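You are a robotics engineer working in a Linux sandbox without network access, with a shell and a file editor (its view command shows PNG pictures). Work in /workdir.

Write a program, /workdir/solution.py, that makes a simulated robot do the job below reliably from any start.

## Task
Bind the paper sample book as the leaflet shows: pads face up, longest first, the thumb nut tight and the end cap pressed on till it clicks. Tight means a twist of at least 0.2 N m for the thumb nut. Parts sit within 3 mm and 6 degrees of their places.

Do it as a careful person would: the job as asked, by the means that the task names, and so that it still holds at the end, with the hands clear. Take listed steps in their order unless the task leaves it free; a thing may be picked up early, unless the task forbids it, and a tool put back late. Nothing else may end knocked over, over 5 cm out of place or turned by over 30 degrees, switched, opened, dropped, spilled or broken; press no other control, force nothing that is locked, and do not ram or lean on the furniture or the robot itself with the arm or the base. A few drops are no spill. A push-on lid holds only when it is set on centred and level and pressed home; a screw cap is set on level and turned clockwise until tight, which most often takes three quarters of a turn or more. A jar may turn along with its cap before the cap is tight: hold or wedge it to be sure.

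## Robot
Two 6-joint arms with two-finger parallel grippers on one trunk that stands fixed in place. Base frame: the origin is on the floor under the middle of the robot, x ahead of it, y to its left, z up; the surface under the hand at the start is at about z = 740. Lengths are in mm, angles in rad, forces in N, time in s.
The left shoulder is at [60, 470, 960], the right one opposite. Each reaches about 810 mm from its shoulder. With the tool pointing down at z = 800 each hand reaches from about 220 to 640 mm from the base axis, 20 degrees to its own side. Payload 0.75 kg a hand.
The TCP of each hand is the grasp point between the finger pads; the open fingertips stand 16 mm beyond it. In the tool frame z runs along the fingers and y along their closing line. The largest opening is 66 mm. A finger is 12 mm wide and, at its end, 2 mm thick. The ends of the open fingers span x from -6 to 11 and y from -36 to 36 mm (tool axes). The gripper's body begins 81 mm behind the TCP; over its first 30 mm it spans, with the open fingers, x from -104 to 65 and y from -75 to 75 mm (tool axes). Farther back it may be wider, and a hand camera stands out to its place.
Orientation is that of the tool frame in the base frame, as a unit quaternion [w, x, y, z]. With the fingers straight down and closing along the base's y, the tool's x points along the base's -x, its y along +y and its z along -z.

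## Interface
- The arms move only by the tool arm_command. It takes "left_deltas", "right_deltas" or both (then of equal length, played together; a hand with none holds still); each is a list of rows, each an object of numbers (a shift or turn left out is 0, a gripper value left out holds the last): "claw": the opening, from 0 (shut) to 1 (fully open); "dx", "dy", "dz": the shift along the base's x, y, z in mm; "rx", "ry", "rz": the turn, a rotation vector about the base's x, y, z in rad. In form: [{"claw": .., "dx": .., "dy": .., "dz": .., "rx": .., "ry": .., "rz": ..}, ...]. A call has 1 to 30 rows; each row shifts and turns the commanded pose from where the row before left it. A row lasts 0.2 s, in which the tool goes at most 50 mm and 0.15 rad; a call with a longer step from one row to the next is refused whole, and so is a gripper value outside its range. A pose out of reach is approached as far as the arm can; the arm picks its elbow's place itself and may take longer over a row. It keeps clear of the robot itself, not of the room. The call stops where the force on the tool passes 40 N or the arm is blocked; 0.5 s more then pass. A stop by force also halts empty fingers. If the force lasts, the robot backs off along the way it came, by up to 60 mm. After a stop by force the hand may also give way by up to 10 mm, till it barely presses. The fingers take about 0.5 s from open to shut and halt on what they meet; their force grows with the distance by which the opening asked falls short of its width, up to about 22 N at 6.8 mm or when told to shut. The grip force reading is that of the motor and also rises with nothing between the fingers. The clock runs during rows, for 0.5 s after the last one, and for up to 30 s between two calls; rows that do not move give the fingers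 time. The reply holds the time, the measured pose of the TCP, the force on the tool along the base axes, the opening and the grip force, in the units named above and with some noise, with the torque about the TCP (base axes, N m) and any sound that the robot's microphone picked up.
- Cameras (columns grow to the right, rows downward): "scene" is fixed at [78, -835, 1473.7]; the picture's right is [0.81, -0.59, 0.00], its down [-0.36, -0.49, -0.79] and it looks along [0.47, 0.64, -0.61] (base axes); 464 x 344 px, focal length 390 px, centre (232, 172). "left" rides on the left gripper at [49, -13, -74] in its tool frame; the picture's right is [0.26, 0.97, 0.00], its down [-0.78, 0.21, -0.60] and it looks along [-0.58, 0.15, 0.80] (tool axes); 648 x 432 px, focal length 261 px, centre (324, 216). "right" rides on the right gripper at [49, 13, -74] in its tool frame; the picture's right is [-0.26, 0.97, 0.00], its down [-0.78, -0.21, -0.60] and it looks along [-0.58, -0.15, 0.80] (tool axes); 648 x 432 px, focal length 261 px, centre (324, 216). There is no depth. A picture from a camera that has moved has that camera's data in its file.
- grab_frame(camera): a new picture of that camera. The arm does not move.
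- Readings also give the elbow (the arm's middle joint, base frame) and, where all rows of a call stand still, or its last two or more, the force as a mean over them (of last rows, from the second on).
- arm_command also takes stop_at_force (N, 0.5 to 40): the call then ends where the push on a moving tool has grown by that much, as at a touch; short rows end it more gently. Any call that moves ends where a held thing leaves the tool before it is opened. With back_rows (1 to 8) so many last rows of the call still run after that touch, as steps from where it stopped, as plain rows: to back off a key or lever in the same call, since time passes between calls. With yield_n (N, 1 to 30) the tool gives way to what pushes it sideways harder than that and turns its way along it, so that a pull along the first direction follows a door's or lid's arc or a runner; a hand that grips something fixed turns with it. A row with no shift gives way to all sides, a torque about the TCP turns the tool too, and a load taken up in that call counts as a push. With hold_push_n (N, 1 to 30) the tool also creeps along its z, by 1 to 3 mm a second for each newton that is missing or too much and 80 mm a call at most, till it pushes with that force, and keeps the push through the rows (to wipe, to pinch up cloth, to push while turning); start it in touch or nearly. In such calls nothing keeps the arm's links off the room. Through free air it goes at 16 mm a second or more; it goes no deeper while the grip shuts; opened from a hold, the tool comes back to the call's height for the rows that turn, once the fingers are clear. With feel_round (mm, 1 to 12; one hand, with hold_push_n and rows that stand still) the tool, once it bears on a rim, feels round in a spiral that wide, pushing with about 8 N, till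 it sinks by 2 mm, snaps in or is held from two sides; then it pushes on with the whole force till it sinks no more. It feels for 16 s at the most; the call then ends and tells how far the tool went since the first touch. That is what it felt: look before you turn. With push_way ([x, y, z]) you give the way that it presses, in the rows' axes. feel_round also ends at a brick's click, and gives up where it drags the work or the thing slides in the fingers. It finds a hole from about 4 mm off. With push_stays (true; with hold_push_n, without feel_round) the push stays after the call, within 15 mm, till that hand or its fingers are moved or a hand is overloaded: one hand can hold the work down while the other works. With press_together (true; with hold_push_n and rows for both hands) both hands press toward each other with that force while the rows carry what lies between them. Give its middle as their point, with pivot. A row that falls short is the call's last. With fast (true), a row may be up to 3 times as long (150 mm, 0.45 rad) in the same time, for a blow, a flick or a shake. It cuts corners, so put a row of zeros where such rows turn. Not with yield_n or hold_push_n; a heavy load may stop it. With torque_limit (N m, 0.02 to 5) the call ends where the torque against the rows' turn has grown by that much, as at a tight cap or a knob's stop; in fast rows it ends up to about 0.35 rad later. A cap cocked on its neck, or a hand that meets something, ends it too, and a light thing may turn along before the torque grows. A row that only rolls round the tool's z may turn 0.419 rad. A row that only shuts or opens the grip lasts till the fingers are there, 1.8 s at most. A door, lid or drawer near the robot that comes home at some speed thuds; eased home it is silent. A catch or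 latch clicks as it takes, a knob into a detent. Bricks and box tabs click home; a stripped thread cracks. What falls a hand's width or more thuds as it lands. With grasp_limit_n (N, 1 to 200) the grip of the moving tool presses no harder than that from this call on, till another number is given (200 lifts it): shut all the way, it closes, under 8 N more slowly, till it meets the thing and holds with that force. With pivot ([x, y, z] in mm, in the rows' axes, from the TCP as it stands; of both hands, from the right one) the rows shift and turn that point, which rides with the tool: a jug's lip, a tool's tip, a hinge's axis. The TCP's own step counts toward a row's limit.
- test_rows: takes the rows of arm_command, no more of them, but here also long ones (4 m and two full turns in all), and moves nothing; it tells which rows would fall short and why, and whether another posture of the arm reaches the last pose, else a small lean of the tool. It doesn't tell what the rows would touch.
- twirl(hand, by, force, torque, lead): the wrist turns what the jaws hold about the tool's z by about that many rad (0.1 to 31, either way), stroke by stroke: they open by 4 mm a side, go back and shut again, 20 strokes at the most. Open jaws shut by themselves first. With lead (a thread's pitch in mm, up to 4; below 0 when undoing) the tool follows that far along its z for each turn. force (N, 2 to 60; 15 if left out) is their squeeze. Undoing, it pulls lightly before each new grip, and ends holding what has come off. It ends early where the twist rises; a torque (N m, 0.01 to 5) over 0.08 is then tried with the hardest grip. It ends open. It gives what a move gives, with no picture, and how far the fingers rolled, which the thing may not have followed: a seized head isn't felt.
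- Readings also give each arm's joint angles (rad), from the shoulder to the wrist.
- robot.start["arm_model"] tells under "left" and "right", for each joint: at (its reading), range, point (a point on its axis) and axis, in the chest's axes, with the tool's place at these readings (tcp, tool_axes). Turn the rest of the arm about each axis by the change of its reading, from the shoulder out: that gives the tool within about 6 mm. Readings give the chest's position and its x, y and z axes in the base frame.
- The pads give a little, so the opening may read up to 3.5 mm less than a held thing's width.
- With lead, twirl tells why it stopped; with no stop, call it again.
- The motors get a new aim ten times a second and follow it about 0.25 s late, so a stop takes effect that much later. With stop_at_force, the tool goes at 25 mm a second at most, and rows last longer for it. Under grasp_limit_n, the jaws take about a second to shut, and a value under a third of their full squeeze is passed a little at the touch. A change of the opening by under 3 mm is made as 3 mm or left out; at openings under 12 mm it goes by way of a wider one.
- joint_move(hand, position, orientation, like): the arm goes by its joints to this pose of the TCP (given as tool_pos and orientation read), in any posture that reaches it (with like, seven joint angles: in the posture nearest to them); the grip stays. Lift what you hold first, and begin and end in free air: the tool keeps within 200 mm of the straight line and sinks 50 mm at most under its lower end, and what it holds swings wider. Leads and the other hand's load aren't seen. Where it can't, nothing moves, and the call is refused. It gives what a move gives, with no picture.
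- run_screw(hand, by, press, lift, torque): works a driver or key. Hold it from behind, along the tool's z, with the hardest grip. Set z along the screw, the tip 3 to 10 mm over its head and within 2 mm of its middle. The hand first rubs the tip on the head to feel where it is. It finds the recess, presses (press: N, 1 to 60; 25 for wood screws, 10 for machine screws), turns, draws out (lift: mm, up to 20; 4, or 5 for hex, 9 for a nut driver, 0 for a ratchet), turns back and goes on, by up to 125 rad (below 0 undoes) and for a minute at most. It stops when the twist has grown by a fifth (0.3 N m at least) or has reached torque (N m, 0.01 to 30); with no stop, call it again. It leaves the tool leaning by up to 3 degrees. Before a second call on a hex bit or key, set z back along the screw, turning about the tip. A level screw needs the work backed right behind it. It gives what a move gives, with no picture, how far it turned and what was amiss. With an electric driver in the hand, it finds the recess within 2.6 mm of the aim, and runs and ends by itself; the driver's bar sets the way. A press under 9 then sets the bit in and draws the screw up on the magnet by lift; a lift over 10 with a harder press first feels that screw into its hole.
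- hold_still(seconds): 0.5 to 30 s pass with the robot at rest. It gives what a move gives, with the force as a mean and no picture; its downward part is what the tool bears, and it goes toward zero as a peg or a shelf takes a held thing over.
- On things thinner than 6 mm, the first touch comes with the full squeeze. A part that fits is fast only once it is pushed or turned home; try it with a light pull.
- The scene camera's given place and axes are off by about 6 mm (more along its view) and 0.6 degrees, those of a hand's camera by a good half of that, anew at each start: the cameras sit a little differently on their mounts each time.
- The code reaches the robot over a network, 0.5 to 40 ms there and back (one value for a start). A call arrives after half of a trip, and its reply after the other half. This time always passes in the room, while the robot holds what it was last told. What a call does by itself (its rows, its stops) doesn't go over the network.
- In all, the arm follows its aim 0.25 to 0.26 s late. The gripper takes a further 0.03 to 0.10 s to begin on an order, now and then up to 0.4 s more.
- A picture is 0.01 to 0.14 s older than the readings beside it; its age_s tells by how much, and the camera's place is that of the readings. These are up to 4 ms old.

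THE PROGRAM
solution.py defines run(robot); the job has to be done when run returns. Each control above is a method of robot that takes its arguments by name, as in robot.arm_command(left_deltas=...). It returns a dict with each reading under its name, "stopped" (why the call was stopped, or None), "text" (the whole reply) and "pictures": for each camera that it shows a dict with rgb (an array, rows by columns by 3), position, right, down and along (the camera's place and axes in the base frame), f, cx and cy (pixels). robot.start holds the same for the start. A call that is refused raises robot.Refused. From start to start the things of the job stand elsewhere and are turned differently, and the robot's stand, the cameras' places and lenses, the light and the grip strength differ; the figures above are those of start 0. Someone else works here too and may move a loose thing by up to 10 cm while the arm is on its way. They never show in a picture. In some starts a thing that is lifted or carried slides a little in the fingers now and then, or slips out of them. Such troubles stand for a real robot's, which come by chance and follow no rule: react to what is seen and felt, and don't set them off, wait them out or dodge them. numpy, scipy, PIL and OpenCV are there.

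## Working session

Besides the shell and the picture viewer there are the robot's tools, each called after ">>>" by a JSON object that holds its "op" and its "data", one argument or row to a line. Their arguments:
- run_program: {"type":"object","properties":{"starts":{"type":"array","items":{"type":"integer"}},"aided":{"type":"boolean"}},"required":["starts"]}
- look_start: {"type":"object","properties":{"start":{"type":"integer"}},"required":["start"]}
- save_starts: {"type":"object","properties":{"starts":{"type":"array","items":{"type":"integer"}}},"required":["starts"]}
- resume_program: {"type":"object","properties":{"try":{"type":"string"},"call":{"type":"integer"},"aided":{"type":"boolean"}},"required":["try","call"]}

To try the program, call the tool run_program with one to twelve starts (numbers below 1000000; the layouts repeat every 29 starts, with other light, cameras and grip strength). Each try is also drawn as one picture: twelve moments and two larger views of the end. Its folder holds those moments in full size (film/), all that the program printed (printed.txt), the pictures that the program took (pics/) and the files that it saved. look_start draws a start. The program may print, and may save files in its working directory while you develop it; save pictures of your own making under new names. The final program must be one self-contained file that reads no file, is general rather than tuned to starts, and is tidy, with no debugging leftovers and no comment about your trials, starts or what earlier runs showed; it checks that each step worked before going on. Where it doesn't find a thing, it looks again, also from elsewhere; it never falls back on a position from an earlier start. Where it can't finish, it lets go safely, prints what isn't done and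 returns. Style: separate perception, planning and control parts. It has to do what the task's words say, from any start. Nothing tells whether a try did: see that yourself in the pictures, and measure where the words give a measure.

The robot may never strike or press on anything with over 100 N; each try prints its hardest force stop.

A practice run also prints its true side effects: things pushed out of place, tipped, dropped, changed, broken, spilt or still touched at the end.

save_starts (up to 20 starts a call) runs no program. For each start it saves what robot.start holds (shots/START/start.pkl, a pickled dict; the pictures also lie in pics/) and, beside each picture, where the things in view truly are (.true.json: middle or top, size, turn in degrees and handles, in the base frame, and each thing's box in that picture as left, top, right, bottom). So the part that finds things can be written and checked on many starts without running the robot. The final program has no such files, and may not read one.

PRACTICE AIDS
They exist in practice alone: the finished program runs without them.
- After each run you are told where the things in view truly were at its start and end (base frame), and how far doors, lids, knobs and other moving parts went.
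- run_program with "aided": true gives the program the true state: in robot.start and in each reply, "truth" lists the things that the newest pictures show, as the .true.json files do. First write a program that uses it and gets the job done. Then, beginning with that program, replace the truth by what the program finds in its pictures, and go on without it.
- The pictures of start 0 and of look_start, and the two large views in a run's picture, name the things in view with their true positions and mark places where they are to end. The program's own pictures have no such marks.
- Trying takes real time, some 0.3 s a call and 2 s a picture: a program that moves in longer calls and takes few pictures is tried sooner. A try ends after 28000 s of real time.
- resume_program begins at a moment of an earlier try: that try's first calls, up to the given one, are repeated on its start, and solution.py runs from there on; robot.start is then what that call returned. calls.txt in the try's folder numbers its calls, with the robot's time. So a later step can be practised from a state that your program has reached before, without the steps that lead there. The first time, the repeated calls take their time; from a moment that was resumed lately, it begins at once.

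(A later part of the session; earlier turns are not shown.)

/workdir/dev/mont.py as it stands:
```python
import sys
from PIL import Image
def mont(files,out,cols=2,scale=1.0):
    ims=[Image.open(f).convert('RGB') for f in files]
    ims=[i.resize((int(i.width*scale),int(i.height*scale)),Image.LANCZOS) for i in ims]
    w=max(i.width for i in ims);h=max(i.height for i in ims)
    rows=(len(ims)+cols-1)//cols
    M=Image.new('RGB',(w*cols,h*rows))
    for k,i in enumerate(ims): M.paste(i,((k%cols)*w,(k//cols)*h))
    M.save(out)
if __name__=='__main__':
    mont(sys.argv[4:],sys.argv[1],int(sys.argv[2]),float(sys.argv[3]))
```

View /workdir/v/a.png

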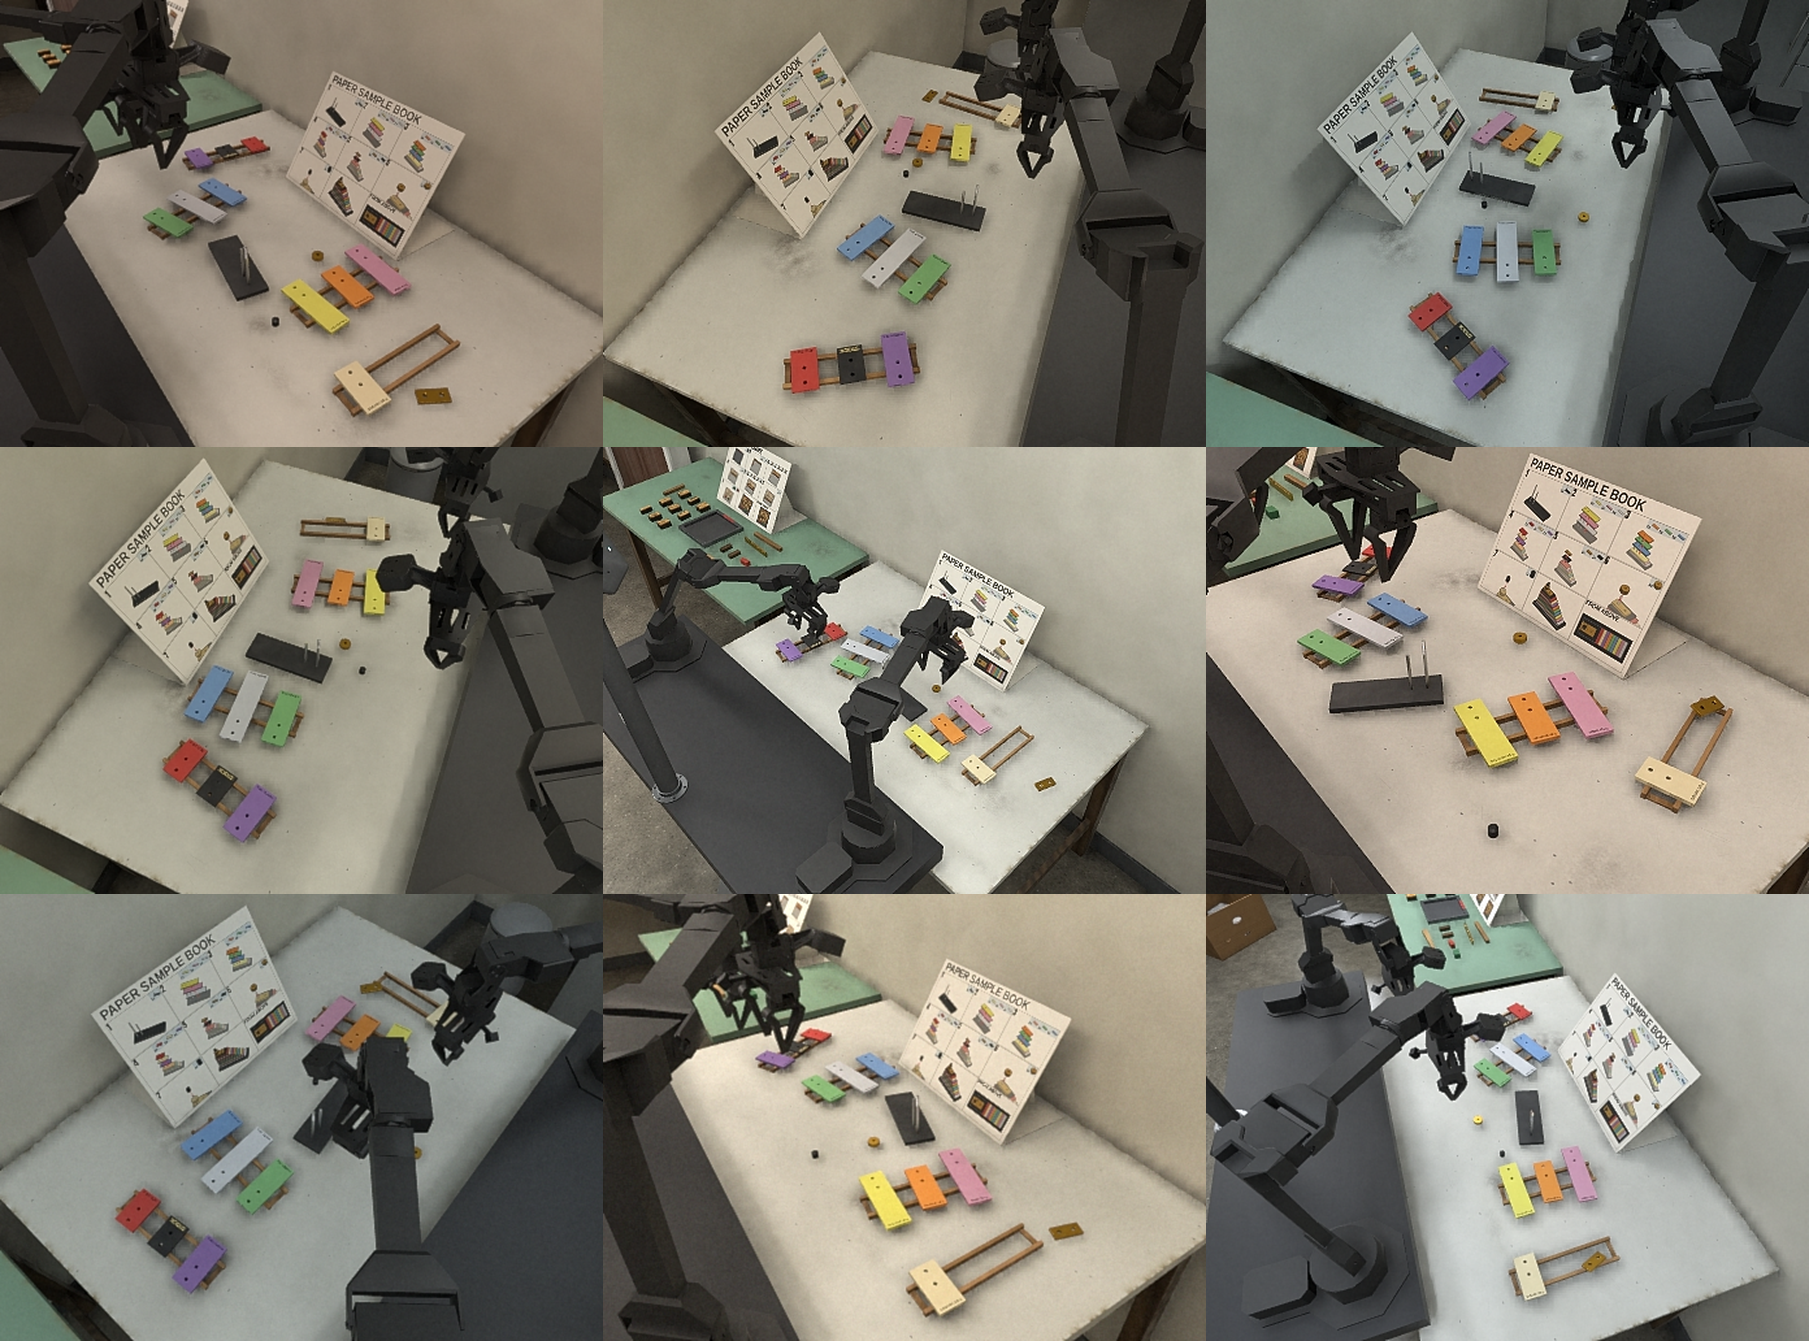

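View /workdir/v/b.png

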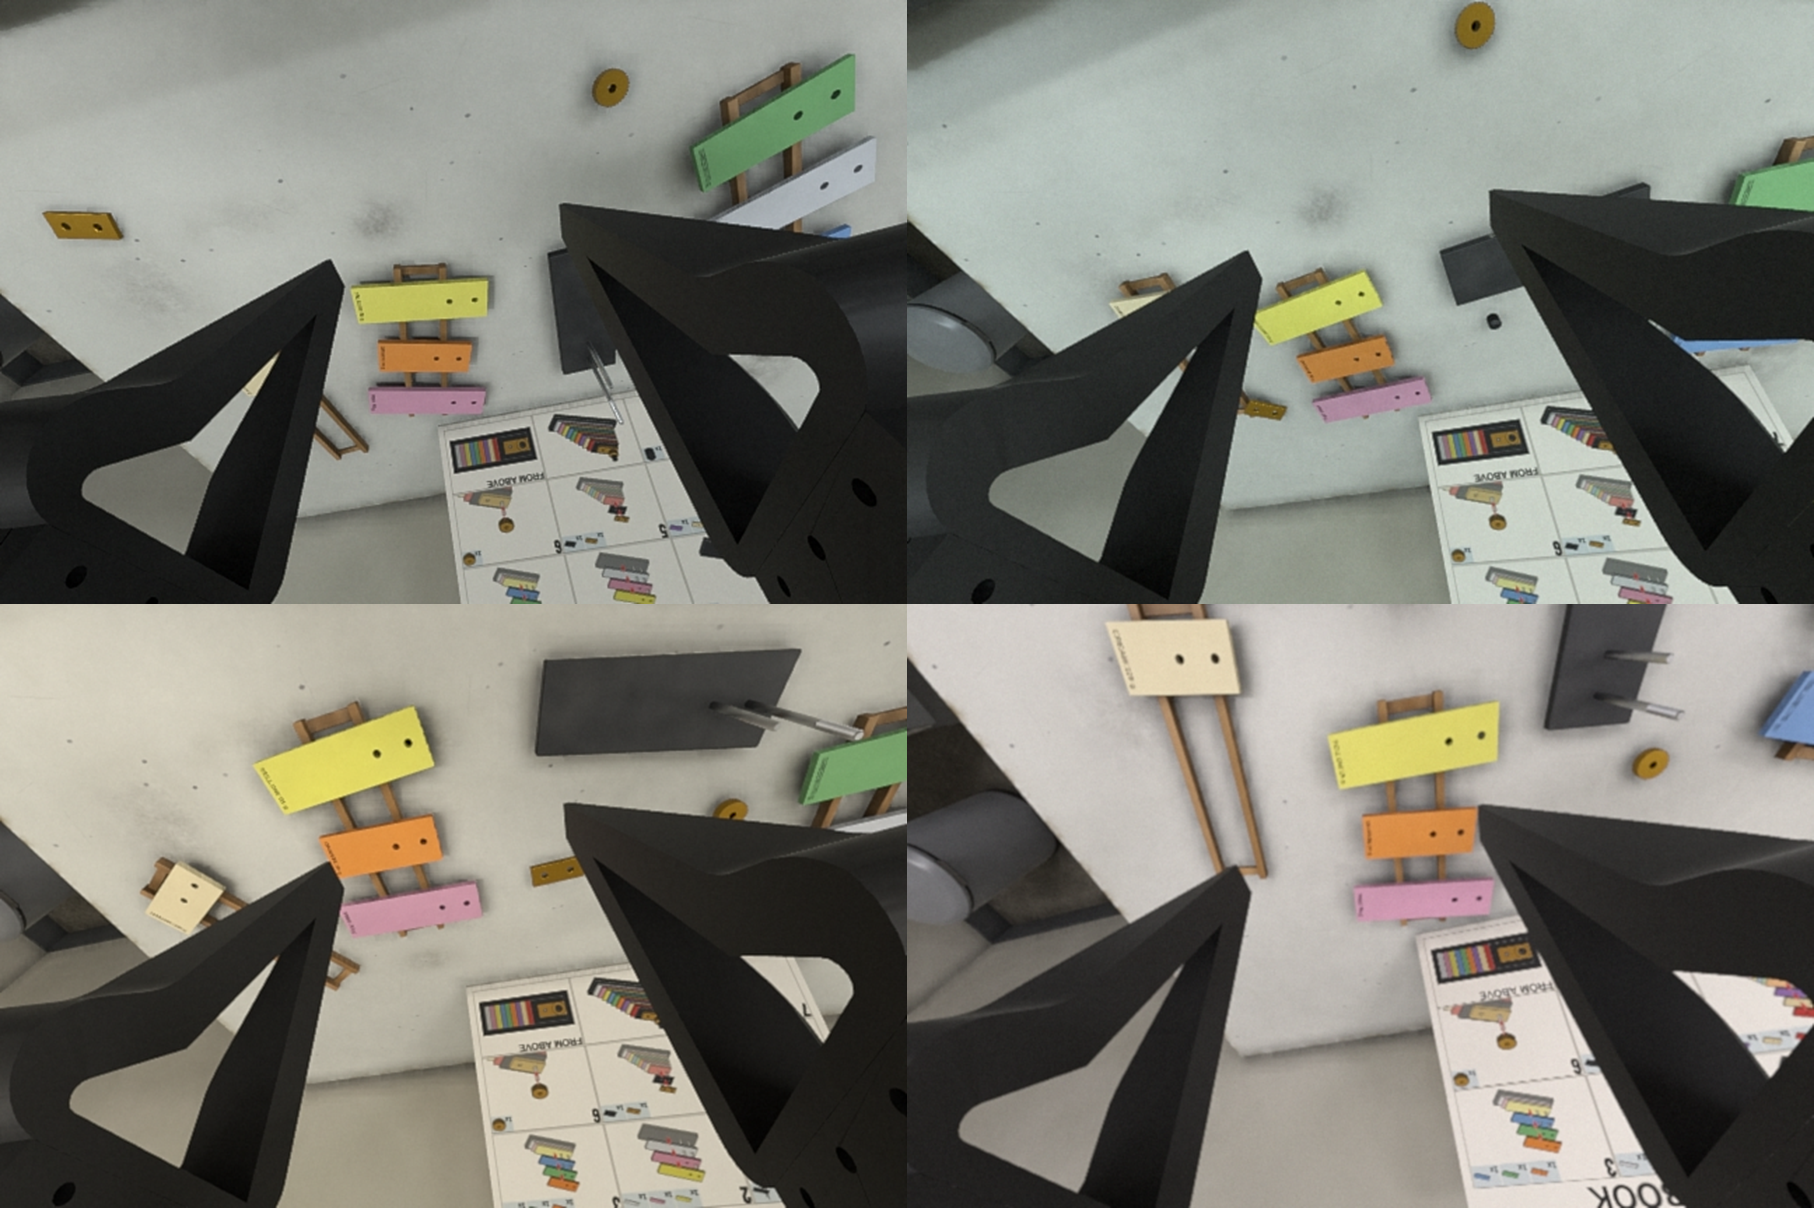

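```bash
cd /workdir; cat > solution.py <<'E'
import numpy as np, time, pickle
from scipy.spatial.transform import Rotation as Rot
from PIL import Image

def q2R(q): return Rot.from_quat([q[1],q[2],q[3],q[0]]).as_matrix()
DOWN=np.diag([-1.,1,-1])
def pose(yaw,pitch=0): return Rot.from_euler('z',yaw,degrees=True).as_matrix()@Rot.from_euler('y',-pitch,degrees=True).as_matrix()@DOWN
def run(robot):
    last=[robot.start]
    cmd={h:(np.array(robot.start[h+'_tool_pos']),q2R(robot.start[h+'_orientation'])) for h in('left','right')}
    def go(h,p,R,claw=None):
        p0,R0=cmd[h]; p=np.array(p,float)
        rv=Rot.from_matrix(R@R0.T).as_rotvec(); d=p-p0
        n=int(max(1,np.ceil(np.linalg.norm(d)/40),np.ceil(np.linalg.norm(rv)/0.13)))
        row=dict(dx=d[0]/n,dy=d[1]/n,dz=d[2]/n,rx=rv[0]/n,ry=rv[1]/n,rz=rv[2]/n)
        if claw is not None: row['claw']=claw
        t=time.time()
        r=robot.arm_command(**{h+'_deltas':[row]*n})
        cmd[h]=(p,R)
        e=Rot.from_matrix(q2R(r[h+'_orientation'])@R.T).as_rotvec()
        print('go',h,p,'err',np.round(np.array(r[h+'_tool_pos'])-p,1),np.round(np.degrees(e),1),r['stopped'],list(r.get('pictures',{})),round(time.time()-t,2),r['time_s'])
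        return r
    def grab(c):
        t=time.time()
        r=robot.grab_frame(camera=c)
        print('grab',c,round(time.time()-t,2),list(r.keys()))
        return r
    r=go('right',[450,-130,1000],pose(0,50))
    print(r['text']); print(list(r.keys()))
    r=grab('right'); print(r['text'])
    go('right',[560,-130,960],pose(0,70)); grab('right')
    go('right',[600,-100,930],pose(0,75)); grab('right')
    go('right',[600,-170,930],pose(0,75)); grab('right')
    go('right',[600,-170,870],pose(0,75)); grab('right')
    go('right',[600,-100,870],pose(0,75)); grab('right')
    go('right',[600,-100,990],pose(0,75)); grab('right')
    go('right',[600,-170,990],pose(0,75)); grab('right')
    go('right',[450,-150,930],pose(0,0)); grab('right')
    go('right',[430,-160,880],pose(0,0)); grab('right')
    go('right',[380,-150,850],pose(0,50)); grab('right')
    go('right',[425,-283,850],pose(0,0)); grab('right')
    go('right',[425,-283,790],pose(0,0)); grab('right')
    go('right',[500,-283,830],pose(0,0)); grab('right')
    go('right',[603,-182,800],pose(0,0)); grab('right')
    go('right',[548,-567,860],pose(0,0));
    go('right',[548,-567,790],pose(0,0)); grab('right')
    go('right',[548,-567,900],pose(0,0));
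    print(robot.test_rows(right_deltas=[dict(dx=300)]))
E
```

```text
(no output)
```

>>> {"op": "run_program", "data": {
  "starts": [0],
  "aided": true
}}

```text
start 0: the program ran to its end; ended at 25 s after 35 calls; force stops 0; side effects: none; picture: runs/004_start0/film.png
truly, at the start (base frame, mm): sample book stand middle [445.0, -105.0, 797.0], turned 80.0 degrees; white sample pad middle [470.0, 132.0, 755.0], turned -74.0 degrees; pink sample pad middle [675.0, -292.0, 755.0], turned -92.0 degrees; yellow sample pad middle [506.0, -299.0, 755.0], turned -86.0 degrees; blue sample pad middle [553.0, 151.0, 755.0], turned -79.0 degrees; green sample pad middle [387.0, 113.0, 755.0], turned -74.0 degrees; orange sample pad middle [590.0, -295.0, 755.0], turned -92.0 degrees; purple sample pad middle [582.0, 341.0, 755.0], turned -96.0 degrees; cream sample pad middle [457.0, -491.0, 755.0], turned -93.0 degrees; red sample pad middle [751.0, 317.0, 755.0], turned -95.0 degrees; cover board middle [666.0, 329.0, 754.0], turned -95.0 degrees; clamp plate middle [548.0, -567.0, 743.0], turned -32.0 degrees; thumb nut middle [603.0, -182.0, 747.0], turned 75.0 degrees; end cap middle [425.0, -283.0, 748.0], turned -155.0 degrees; slat rest middle [470.0, 132.0, 746.0], turned -77.0 degrees
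truly, at the end (base frame, mm): sample book stand middle [445.0, -105.0, 797.0], turned 80.0 degrees; white sample pad middle [470.0, 132.0, 755.0], turned -74.0 degrees; pink sample pad middle [675.0, -292.0, 755.0], turned -91.0 degrees; yellow sample pad middle [506.0, -300.0, 755.0], turned -85.0 degrees; blue sample pad middle [553.0, 151.0, 755.0], turned -79.0 degrees; green sample pad middle [387.0, 113.0, 755.0], turned -74.0 degrees; orange sample pad middle [594.0, -310.0, 755.0], turned -85.0 degrees; purple sample pad middle [582.0, 341.0, 755.0], turned -96.0 degrees; cream sample pad middle [457.0, -491.0, 755.0], turned -93.0 degrees; red sample pad middle [751.0, 317.0, 755.0], turned -95.0 degrees; cover board middle [666.0, 329.0, 754.0], turned -95.0 degrees; clamp plate middle [548.0, -567.0, 743.0], turned -32.0 degrees; end cap middle [425.0, -283.0, 748.0], turned -155.0 degrees; slat rest middle [542.0, -493.0, 746.0], turned -91.0 degrees; slat rest middle [470.0, 132.0, 746.0], turned -77.0 degrees; slat rest middle [591.0, -296.0, 746.0], turned -87.0 degrees
pose from here)', 'right hand would fall short': 'row 1 (row 1: the arm is stretched; short by 204.0 mm and 0.0 rad; no clear posture reaches the last pose from here)', 'truth': [{'name': 'sample book stand', 'centre': [445.0, -105.0, 797.0], 'size': [190.0, 70.0, 114.0], 'yaw': 80.0, 'tilt': 0, 'foot_top_z': [740.0, 854.0]}, {'name': 'white sample pad', 'centre': [470.0, 132.0, 755.0], 'size': [168.0, 48.0, 7.0], 'yaw': -74.0, 'tilt': 0, 'foot_top_z': [752.0, 759.0]}, {'name': 'pink sample pad', 'centre': [675.0, -292.0, 755.0], 'size': [157.0, 48.0, 7.0], 'yaw': -91.0, 'tilt': 0, 'foot_top_z': [752.0, 759.0]}, {'name': 'yellow sample pad', 'centre': [506.0, -300.0, 755.0], 'size': [146.0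, 48.0, 7.0], 'yaw': -85.0, 'tilt': 0, 'foot_top_z': [752.0, 759.0]}, {'name': 'blue sample pad', 'centre': [553.0, 151.0, 755.0], 'size': [135.0, 48.0, 7.0], 'yaw': -79.0, 'tilt': 0, 'foot_top_z': [752.0, 759.0]}, {'name': 'green sample pad', 'centre': [387.0, 113.0, 755.0], 'size': [124.0, 48.0, 7.0], 'yaw': -74.0, 'tilt': 0, 'foot_top_z': [752.0, 759.0]}, {'name': 'orange sample pad', 'centre': [594.0, -310.0, 755.0], 'size': [113.0, 48.0, 7.0], 'yaw': -85.0, 'tilt': 0, 'foot_top_z': [752.0, 759.0]}, {'name': 'purple sample pad', 'centre': [582.0, 341.0, 755.0], 'size': [102.0, 48.0, 7.0], 'yaw': -96.0, 'tilt': 0, 'foot_top_z': [752.0, 759.0]}, {'name': 'cream sample pad', 'centre': [457.0, -491.0, 755.0], 'size': [91.0, 48.0, 7.0], 'yaw': -93.0, 'tilt': 0, 'foot_top_z': [752.0, 759.0]}, {'name': 'red sample pad', 'centre': [751.0, 317.0, 755.0], 'size': [80.0, 48.0, 7.0], 'yaw': -95.0, 'tilt': 0, 'foot_top_z': [752.0, 759.0]}, {'name': 'cover board', 'centre': [666.0, 329.0, 754.0], 'size': [70.0, 48.0, 5.0], 'yaw': -95.0, 'tilt': 0, 'foot_top_z': [752.0, 757.0]}, {'name': 'clamp plate', 'centre': [548.0, -567.0, 743.0], 'size': [56.0, 26.0, 6.0], 'yaw': -32.0, 'tilt': 0, 'foot_top_z': [740.0, 746.0]}, {'name': 'thumb nut', 'centre': [603.0, -182.0, 747.0], 'size': [26.0, 26.0, 14.0], 'yaw': 75.0, 'tilt': 0, 'foot_top_z': [740.0, 754.0]}, {'name': 'end cap', 'centre': [425.0, -283.0, 748.0], 'size': [15.0, 15.0, 16.0], 'yaw': -155.0, 'tilt': 0, 'foot_top_z': [740.0, 756.0]}, {'name': 'slat rest', 'centre': [542.0, -493.0, 746.0], 'size': [56.0, 250.0, 12.0], 'yaw': -91.0, 'tilt': 0, 'foot_top_z': [740.0, 752.0]}, {'name': 'slat rest', 'centre': [470.0, 132.0, 746.0], 'size': [56.0, 250.0, 12.0], 'yaw': -77.0, 'tilt': 0, 'foot_top_z': [740.0, 752.0]}], 'pictures': {}}
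```

```bash
cd /workdir/runs/004_start0; ls . pics film; cut -c1-900 printed.txt | head -80; cat calls.txt | head -50
```

```text
.:
calls.txt
film
film.png
pics
printed.txt
solution.py

film:
00_0s.png
01_0s.png
02_5s.png
03_5s.png
04_12s.png
05_12s.png
06_17s.png
07_17s.png
08_23s.png
09_23s.png
10_25s.png
11_25s.png

pics:
000_left.json
000_left.png
000_right.json
000_right.png
000_scene.json
000_scene.png
002_right.json
002_right.png
004_right.json
004_right.png
006_right.json
006_right.png
009_right.json
009_right.png
011_right.json
011_right.png
013_right.json
013_right.png
015_right.json
015_right.png
017_right.json
017_right.png
020_right.json
020_right.png
022_right.json
022_right.png
024_right.json
024_right.png
027_right.json
027_right.png
029_right.json
029_right.png
031_right.json
031_right.png
033_right.json
033_right.png
037_right.json
037_right.png
go right [ 450. -130. 1000.] err [-1.5 -3.8  2.4] [ 0.2  0.1 -0.3] None [] 1.33 2.0
time_s: 2.0
left_tool_pos: [339.1, 102.2, 1003.9]
left_orientation: [-0.003, 0.001, 1.0, 0.005]
left_force: [3.6, -5.8, 3.1]
left_ft_torque: [0.31, 0.22, 0.0]
left_grip_width: 66.0
left_grasp_force: 0.2
left_joint angles: [0.922, 0.372, 0.0, 1.246, 0.0, 1.536, 0.92]
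left_elbow: [160.0, 338.8, 1218.0]
right_tool_pos: [448.5, -133.8, 1002.4]
right_orientation: [0.422, 0.003, 0.907, 0.001]
right_force: [2.1, 1.7, 5.6]
right_ft_torque: [-0.19, 0.13, -0.28]
right_grip_width: 66.0
right_grasp_force: 0.0
right_joint angles: [0.958, 0.244, 0.0, 1.688, -0.948, 0.88, 1.475]
right_elbow: [135.0, -363.0, 1237.2]
right joints allow a turn about the tool's z of: [1.571, -4.538]
chest position: [0.2, 0.2, 960.0]
chest axes: [[1.0, 0.0, 0.0], [0.0, 1.0, 0.0], [0.0, 0.0, 1.0]]
['stopped', 'text', 'time_s', 'left_tool_pos', 'left_orientation', 'left_force', 'left_ft_torque', 'left_grip_width', 'left_grasp_force', 'left_joint angles', 'left_elbow', 'right_tool_pos', 'right_orientation', 'right_force', 'right_ft_torque', 'right_grip_width', 'right_grasp_force', 'right_joint angles', 'right_elbow', "right joints allow a turn about the tool's z of", 'chest position', 'chest axes', 'truth', 'pictures']
grab right 1.28 ['stopped', 'text', 'taken', 'truth', 'pictures']
taken
go right [ 560. -130.  960.] err [-4.7 -3.3 -3.6] [-0.2  0.8  0.4] None [] 0.89 3.1
grab right 0.79 ['stopped', 'text', 'taken', 'truth', 'pictures']
go right [ 600. -100.  930.] err [-5.6 -2.2 -4.4] [-0.5  1.   1. ] None [] 0.71 4.1
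grab right 0.78 ['stopped', 'text', 'taken', 'truth', 'pictures']
go right [ 600. -170.  930.] err [ -2.9  -0.7 -19.5] [-1.3  1.7  0.6] None [] 0.72 5.1
grab right 0.89 ['stopped', 'text', 'taken', 'truth', 'pictures']
go right [ 600. -170.  870.] err [-3.5 -2.   1.3] [-0.2  0.4  0.7] None [] 0.79 6.0
grab right 0.68 ['stopped', 'text', 'taken', 'truth', 'pictures']
go right [ 600. -100.  870.] err [-3.3 -4.  -2.9] [-0.4  0.4  0.9] None [] 0.72 7.0
grab right 0.77 ['stopped', 'text', 'taken', 'truth', 'pictures']
go right [ 600. -100.  990.] err [ -3.2  -3.4 -27.8] [-2.   1.5  0.6] None [] 0.84 8.2
grab right 0.74 ['stopped', 'text', 'taken', 'truth', 'pictures']
go right [ 600. -170.  990.] err [ -1.6   0.1 -20.6] [-1.2  1.4  0.5] None [] 0.76 9.1
grab right 0.74 ['stopped', 'text', 'taken', 'truth', 'pictures']
go right [ 450. -150.  930.] err [-2.4 -1.6 -1.4] [ 0.3 -0.5  0.1] None [] 1.96 11.9
grab right 1.12 ['stopped', 'text', 'taken', 'truth', 'pictures']
go right [ 430. -160.  880.] err [-2.  -4.7 -8.3] [-0.6  1.   0.2] None [] 0.75 12.9
grab right 0.73 ['stopped', 'text', 'taken', 'truth', 'pictures']
go right [ 380. -150.  850.] err [-0.6 -1.5  2.5] [ 0.5 -0.1  0.3] None [] 1.52 15.0
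grab right 0.81 ['stopped', 'text', 'taken', 'truth', 'pictures']
go right [ 425. -283.  850.] err [-4.5 -2.4  0.7] [ 0.2 -0.6  0.1] None [] 1.36 17.0
grab right 1.05 ['stopped', 'text', 'taken', 'truth', 'pictures']
go right [ 425. -283.  790.] err [-1.  -1.4  5.3] [ 0.3 -0.3 -0.1] None [] 0.81 18.0
grab right 0.83 ['stopped', 'text', 'taken', 'truth', 'pictures']
go right [ 500. -283.  830.] err [-6.4 -2.2 -0.7] [ 0.3  0.  -0.1] None [] 0.92 19.1
grab right 0.77 ['stopped', 'text', 'taken', 'truth', 'pictures']
go right [ 603. -182.  800.] err [ -7.9 -10.5  -1.5] [0.3 0.1 0. ] None [] 1.05 20.5
grab right 0.79 ['stopped', 'text', 'taken', 'truth', 'pictures']
go right [ 548. -567.  860.] err [-12.7  -4.3 -20. ] [ 1.3  2.1 -0.1] None [] 1.87 23.1
go right [ 548. -567.  790.] err [-7.  -6.8  5.2] [ 0.7 -0.1 -0.1] None [] 1.17 24.1
grab right 0.74 ['stopped', 'text', 'taken', 'truth', 'pictures']
go right [ 548. -567.  900.] err [-10.9  -4.9 -19.6] [1.4 2.2 0.2] None [] 0.9 25.2
{'stopped': None, 'text': 'right hand would fall short: row 1 (row 1: the arm is stretched; short by 204.0 mm and 0.0 rad; no clear posture reaches the last pose from here)', 'right hand would fall short': 'row 1 (row 1: the arm is stretched; short by 204.0 mm and 0.0 rad; no clear posture reaches the last pose from here)', 'truth': [{'name': 'sample book stand', 'centre': [445.0, -105.0, 797.0], 'size': [190.0, 70.0, 114.0], 'yaw': 80.0, 'tilt': 0, 'foot_top_z': [740.0, 854.0]}, {'name': 'white sample pad', 'centre': [470.0, 132.0, 755.0], 'size': [168.0, 48.0, 7.0], 'yaw': -74.0, 'tilt': 0, 'foot_top_z': [752.0, 759.0]}, {'name': 'pink sample pad', 'centre': [675.0, -292.0, 755.0], 'size': [157.0, 48.0, 7.0], 'yaw': -91.0, 'tilt': 0, 'foot_top_z': [752.0, 759.0]}, {'name': 'yellow sample pad', 'centre':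 [506.0, -300.0, 755.0], 'size': [146.0, 48.0, 7.0], 'yaw': -85.0, 'tilt': 0, 'foot_
1 2.0 s arm_command
2 2.0 s grab_frame
3 3.1 s arm_command
4 3.2 s grab_frame
5 4.1 s arm_command
6 4.1 s grab_frame
7 5.1 s arm_command
8 5.1 s grab_frame
9 6.0 s arm_command
10 6.1 s grab_frame
11 7.0 s arm_command
12 7.0 s grab_frame
13 8.2 s arm_command
14 8.2 s grab_frame
15 9.1 s arm_command
16 9.2 s grab_frame
17 11.9 s arm_command
18 11.9 s grab_frame
19 12.9 s arm_command
20 12.9 s grab_frame
21 15.0 s arm_command
22 15.1 s grab_frame
23 17.0 s arm_command
24 17.0 s grab_frame
25 18.0 s arm_command
26 18.0 s grab_frame
27 19.1 s arm_command
28 19.2 s grab_frame
29 20.5 s arm_command
30 20.6 s grab_frame
31 23.1 s arm_command
32 24.1 s arm_command
33 24.1 s grab_frame
34 25.2 s arm_command
35 25.3 s test_rows
```

View /workdir/runs/004_start0/film.png

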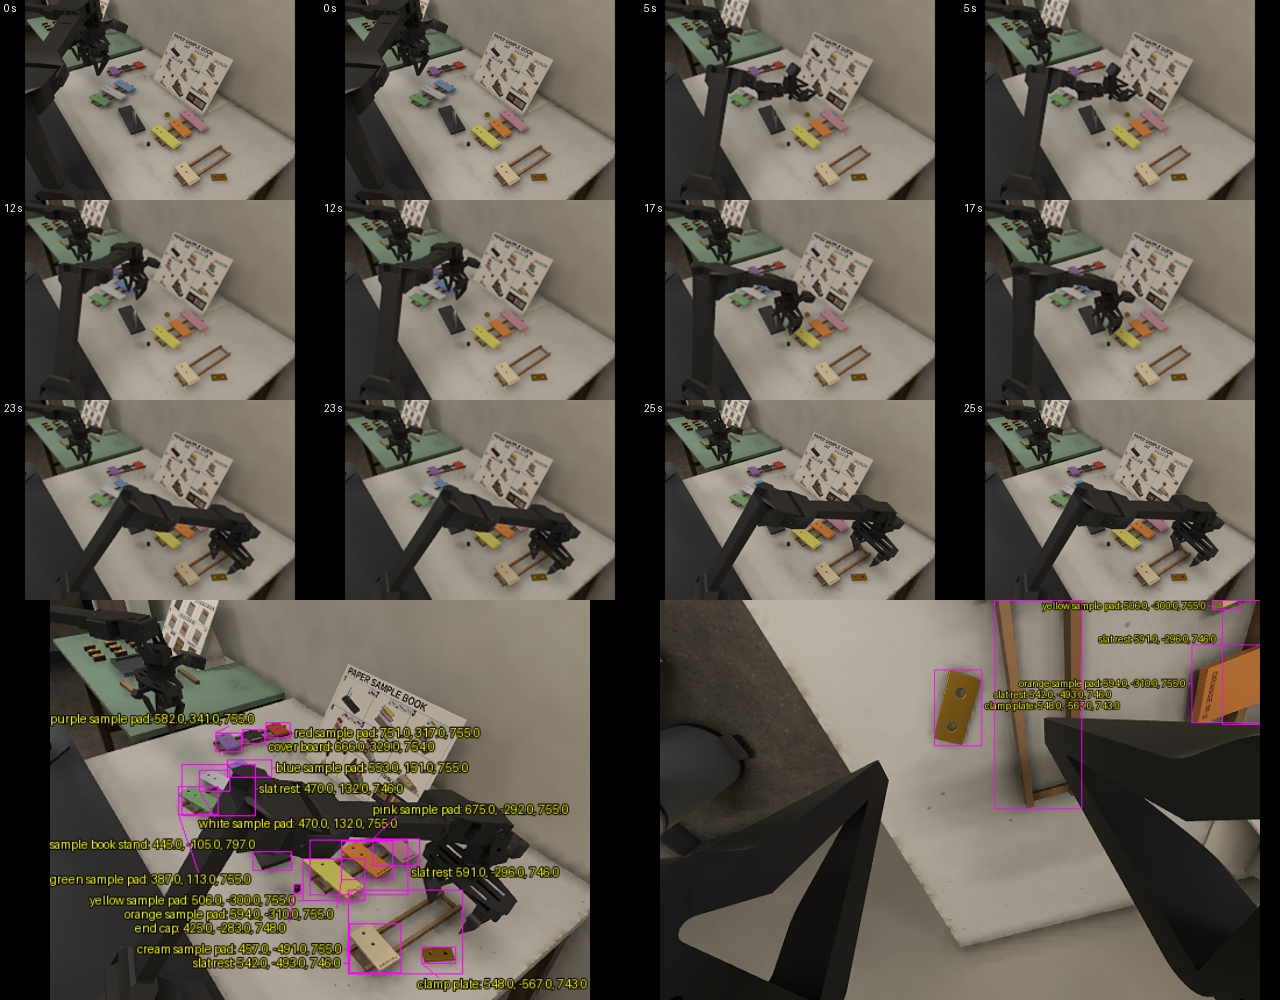

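```bash
cd /workdir; python3 - <<'E'
from PIL import Image
import glob
fs=sorted(glob.glob('runs/004_start0/pics/0*_right.png'))[1:]
for k,f in enumerate(fs):
    Image.open(f).rotate(180).save(f'v/r{k}.png')
E
python3 dev/mont.py v/a.png 2 1.4 v/r{0,1,2,3}.png; python3 dev/mont.py v/b.png 2 1.4 v/r{4,5,6,7}.png;python3 dev/mont.py v/c.png 2 1.4 v/r{8,9,10,11}.png; python3 dev/mont.py v/d.png 2 1.4 v/r{12,13,14,15}.png
```

```text
(no output)
```

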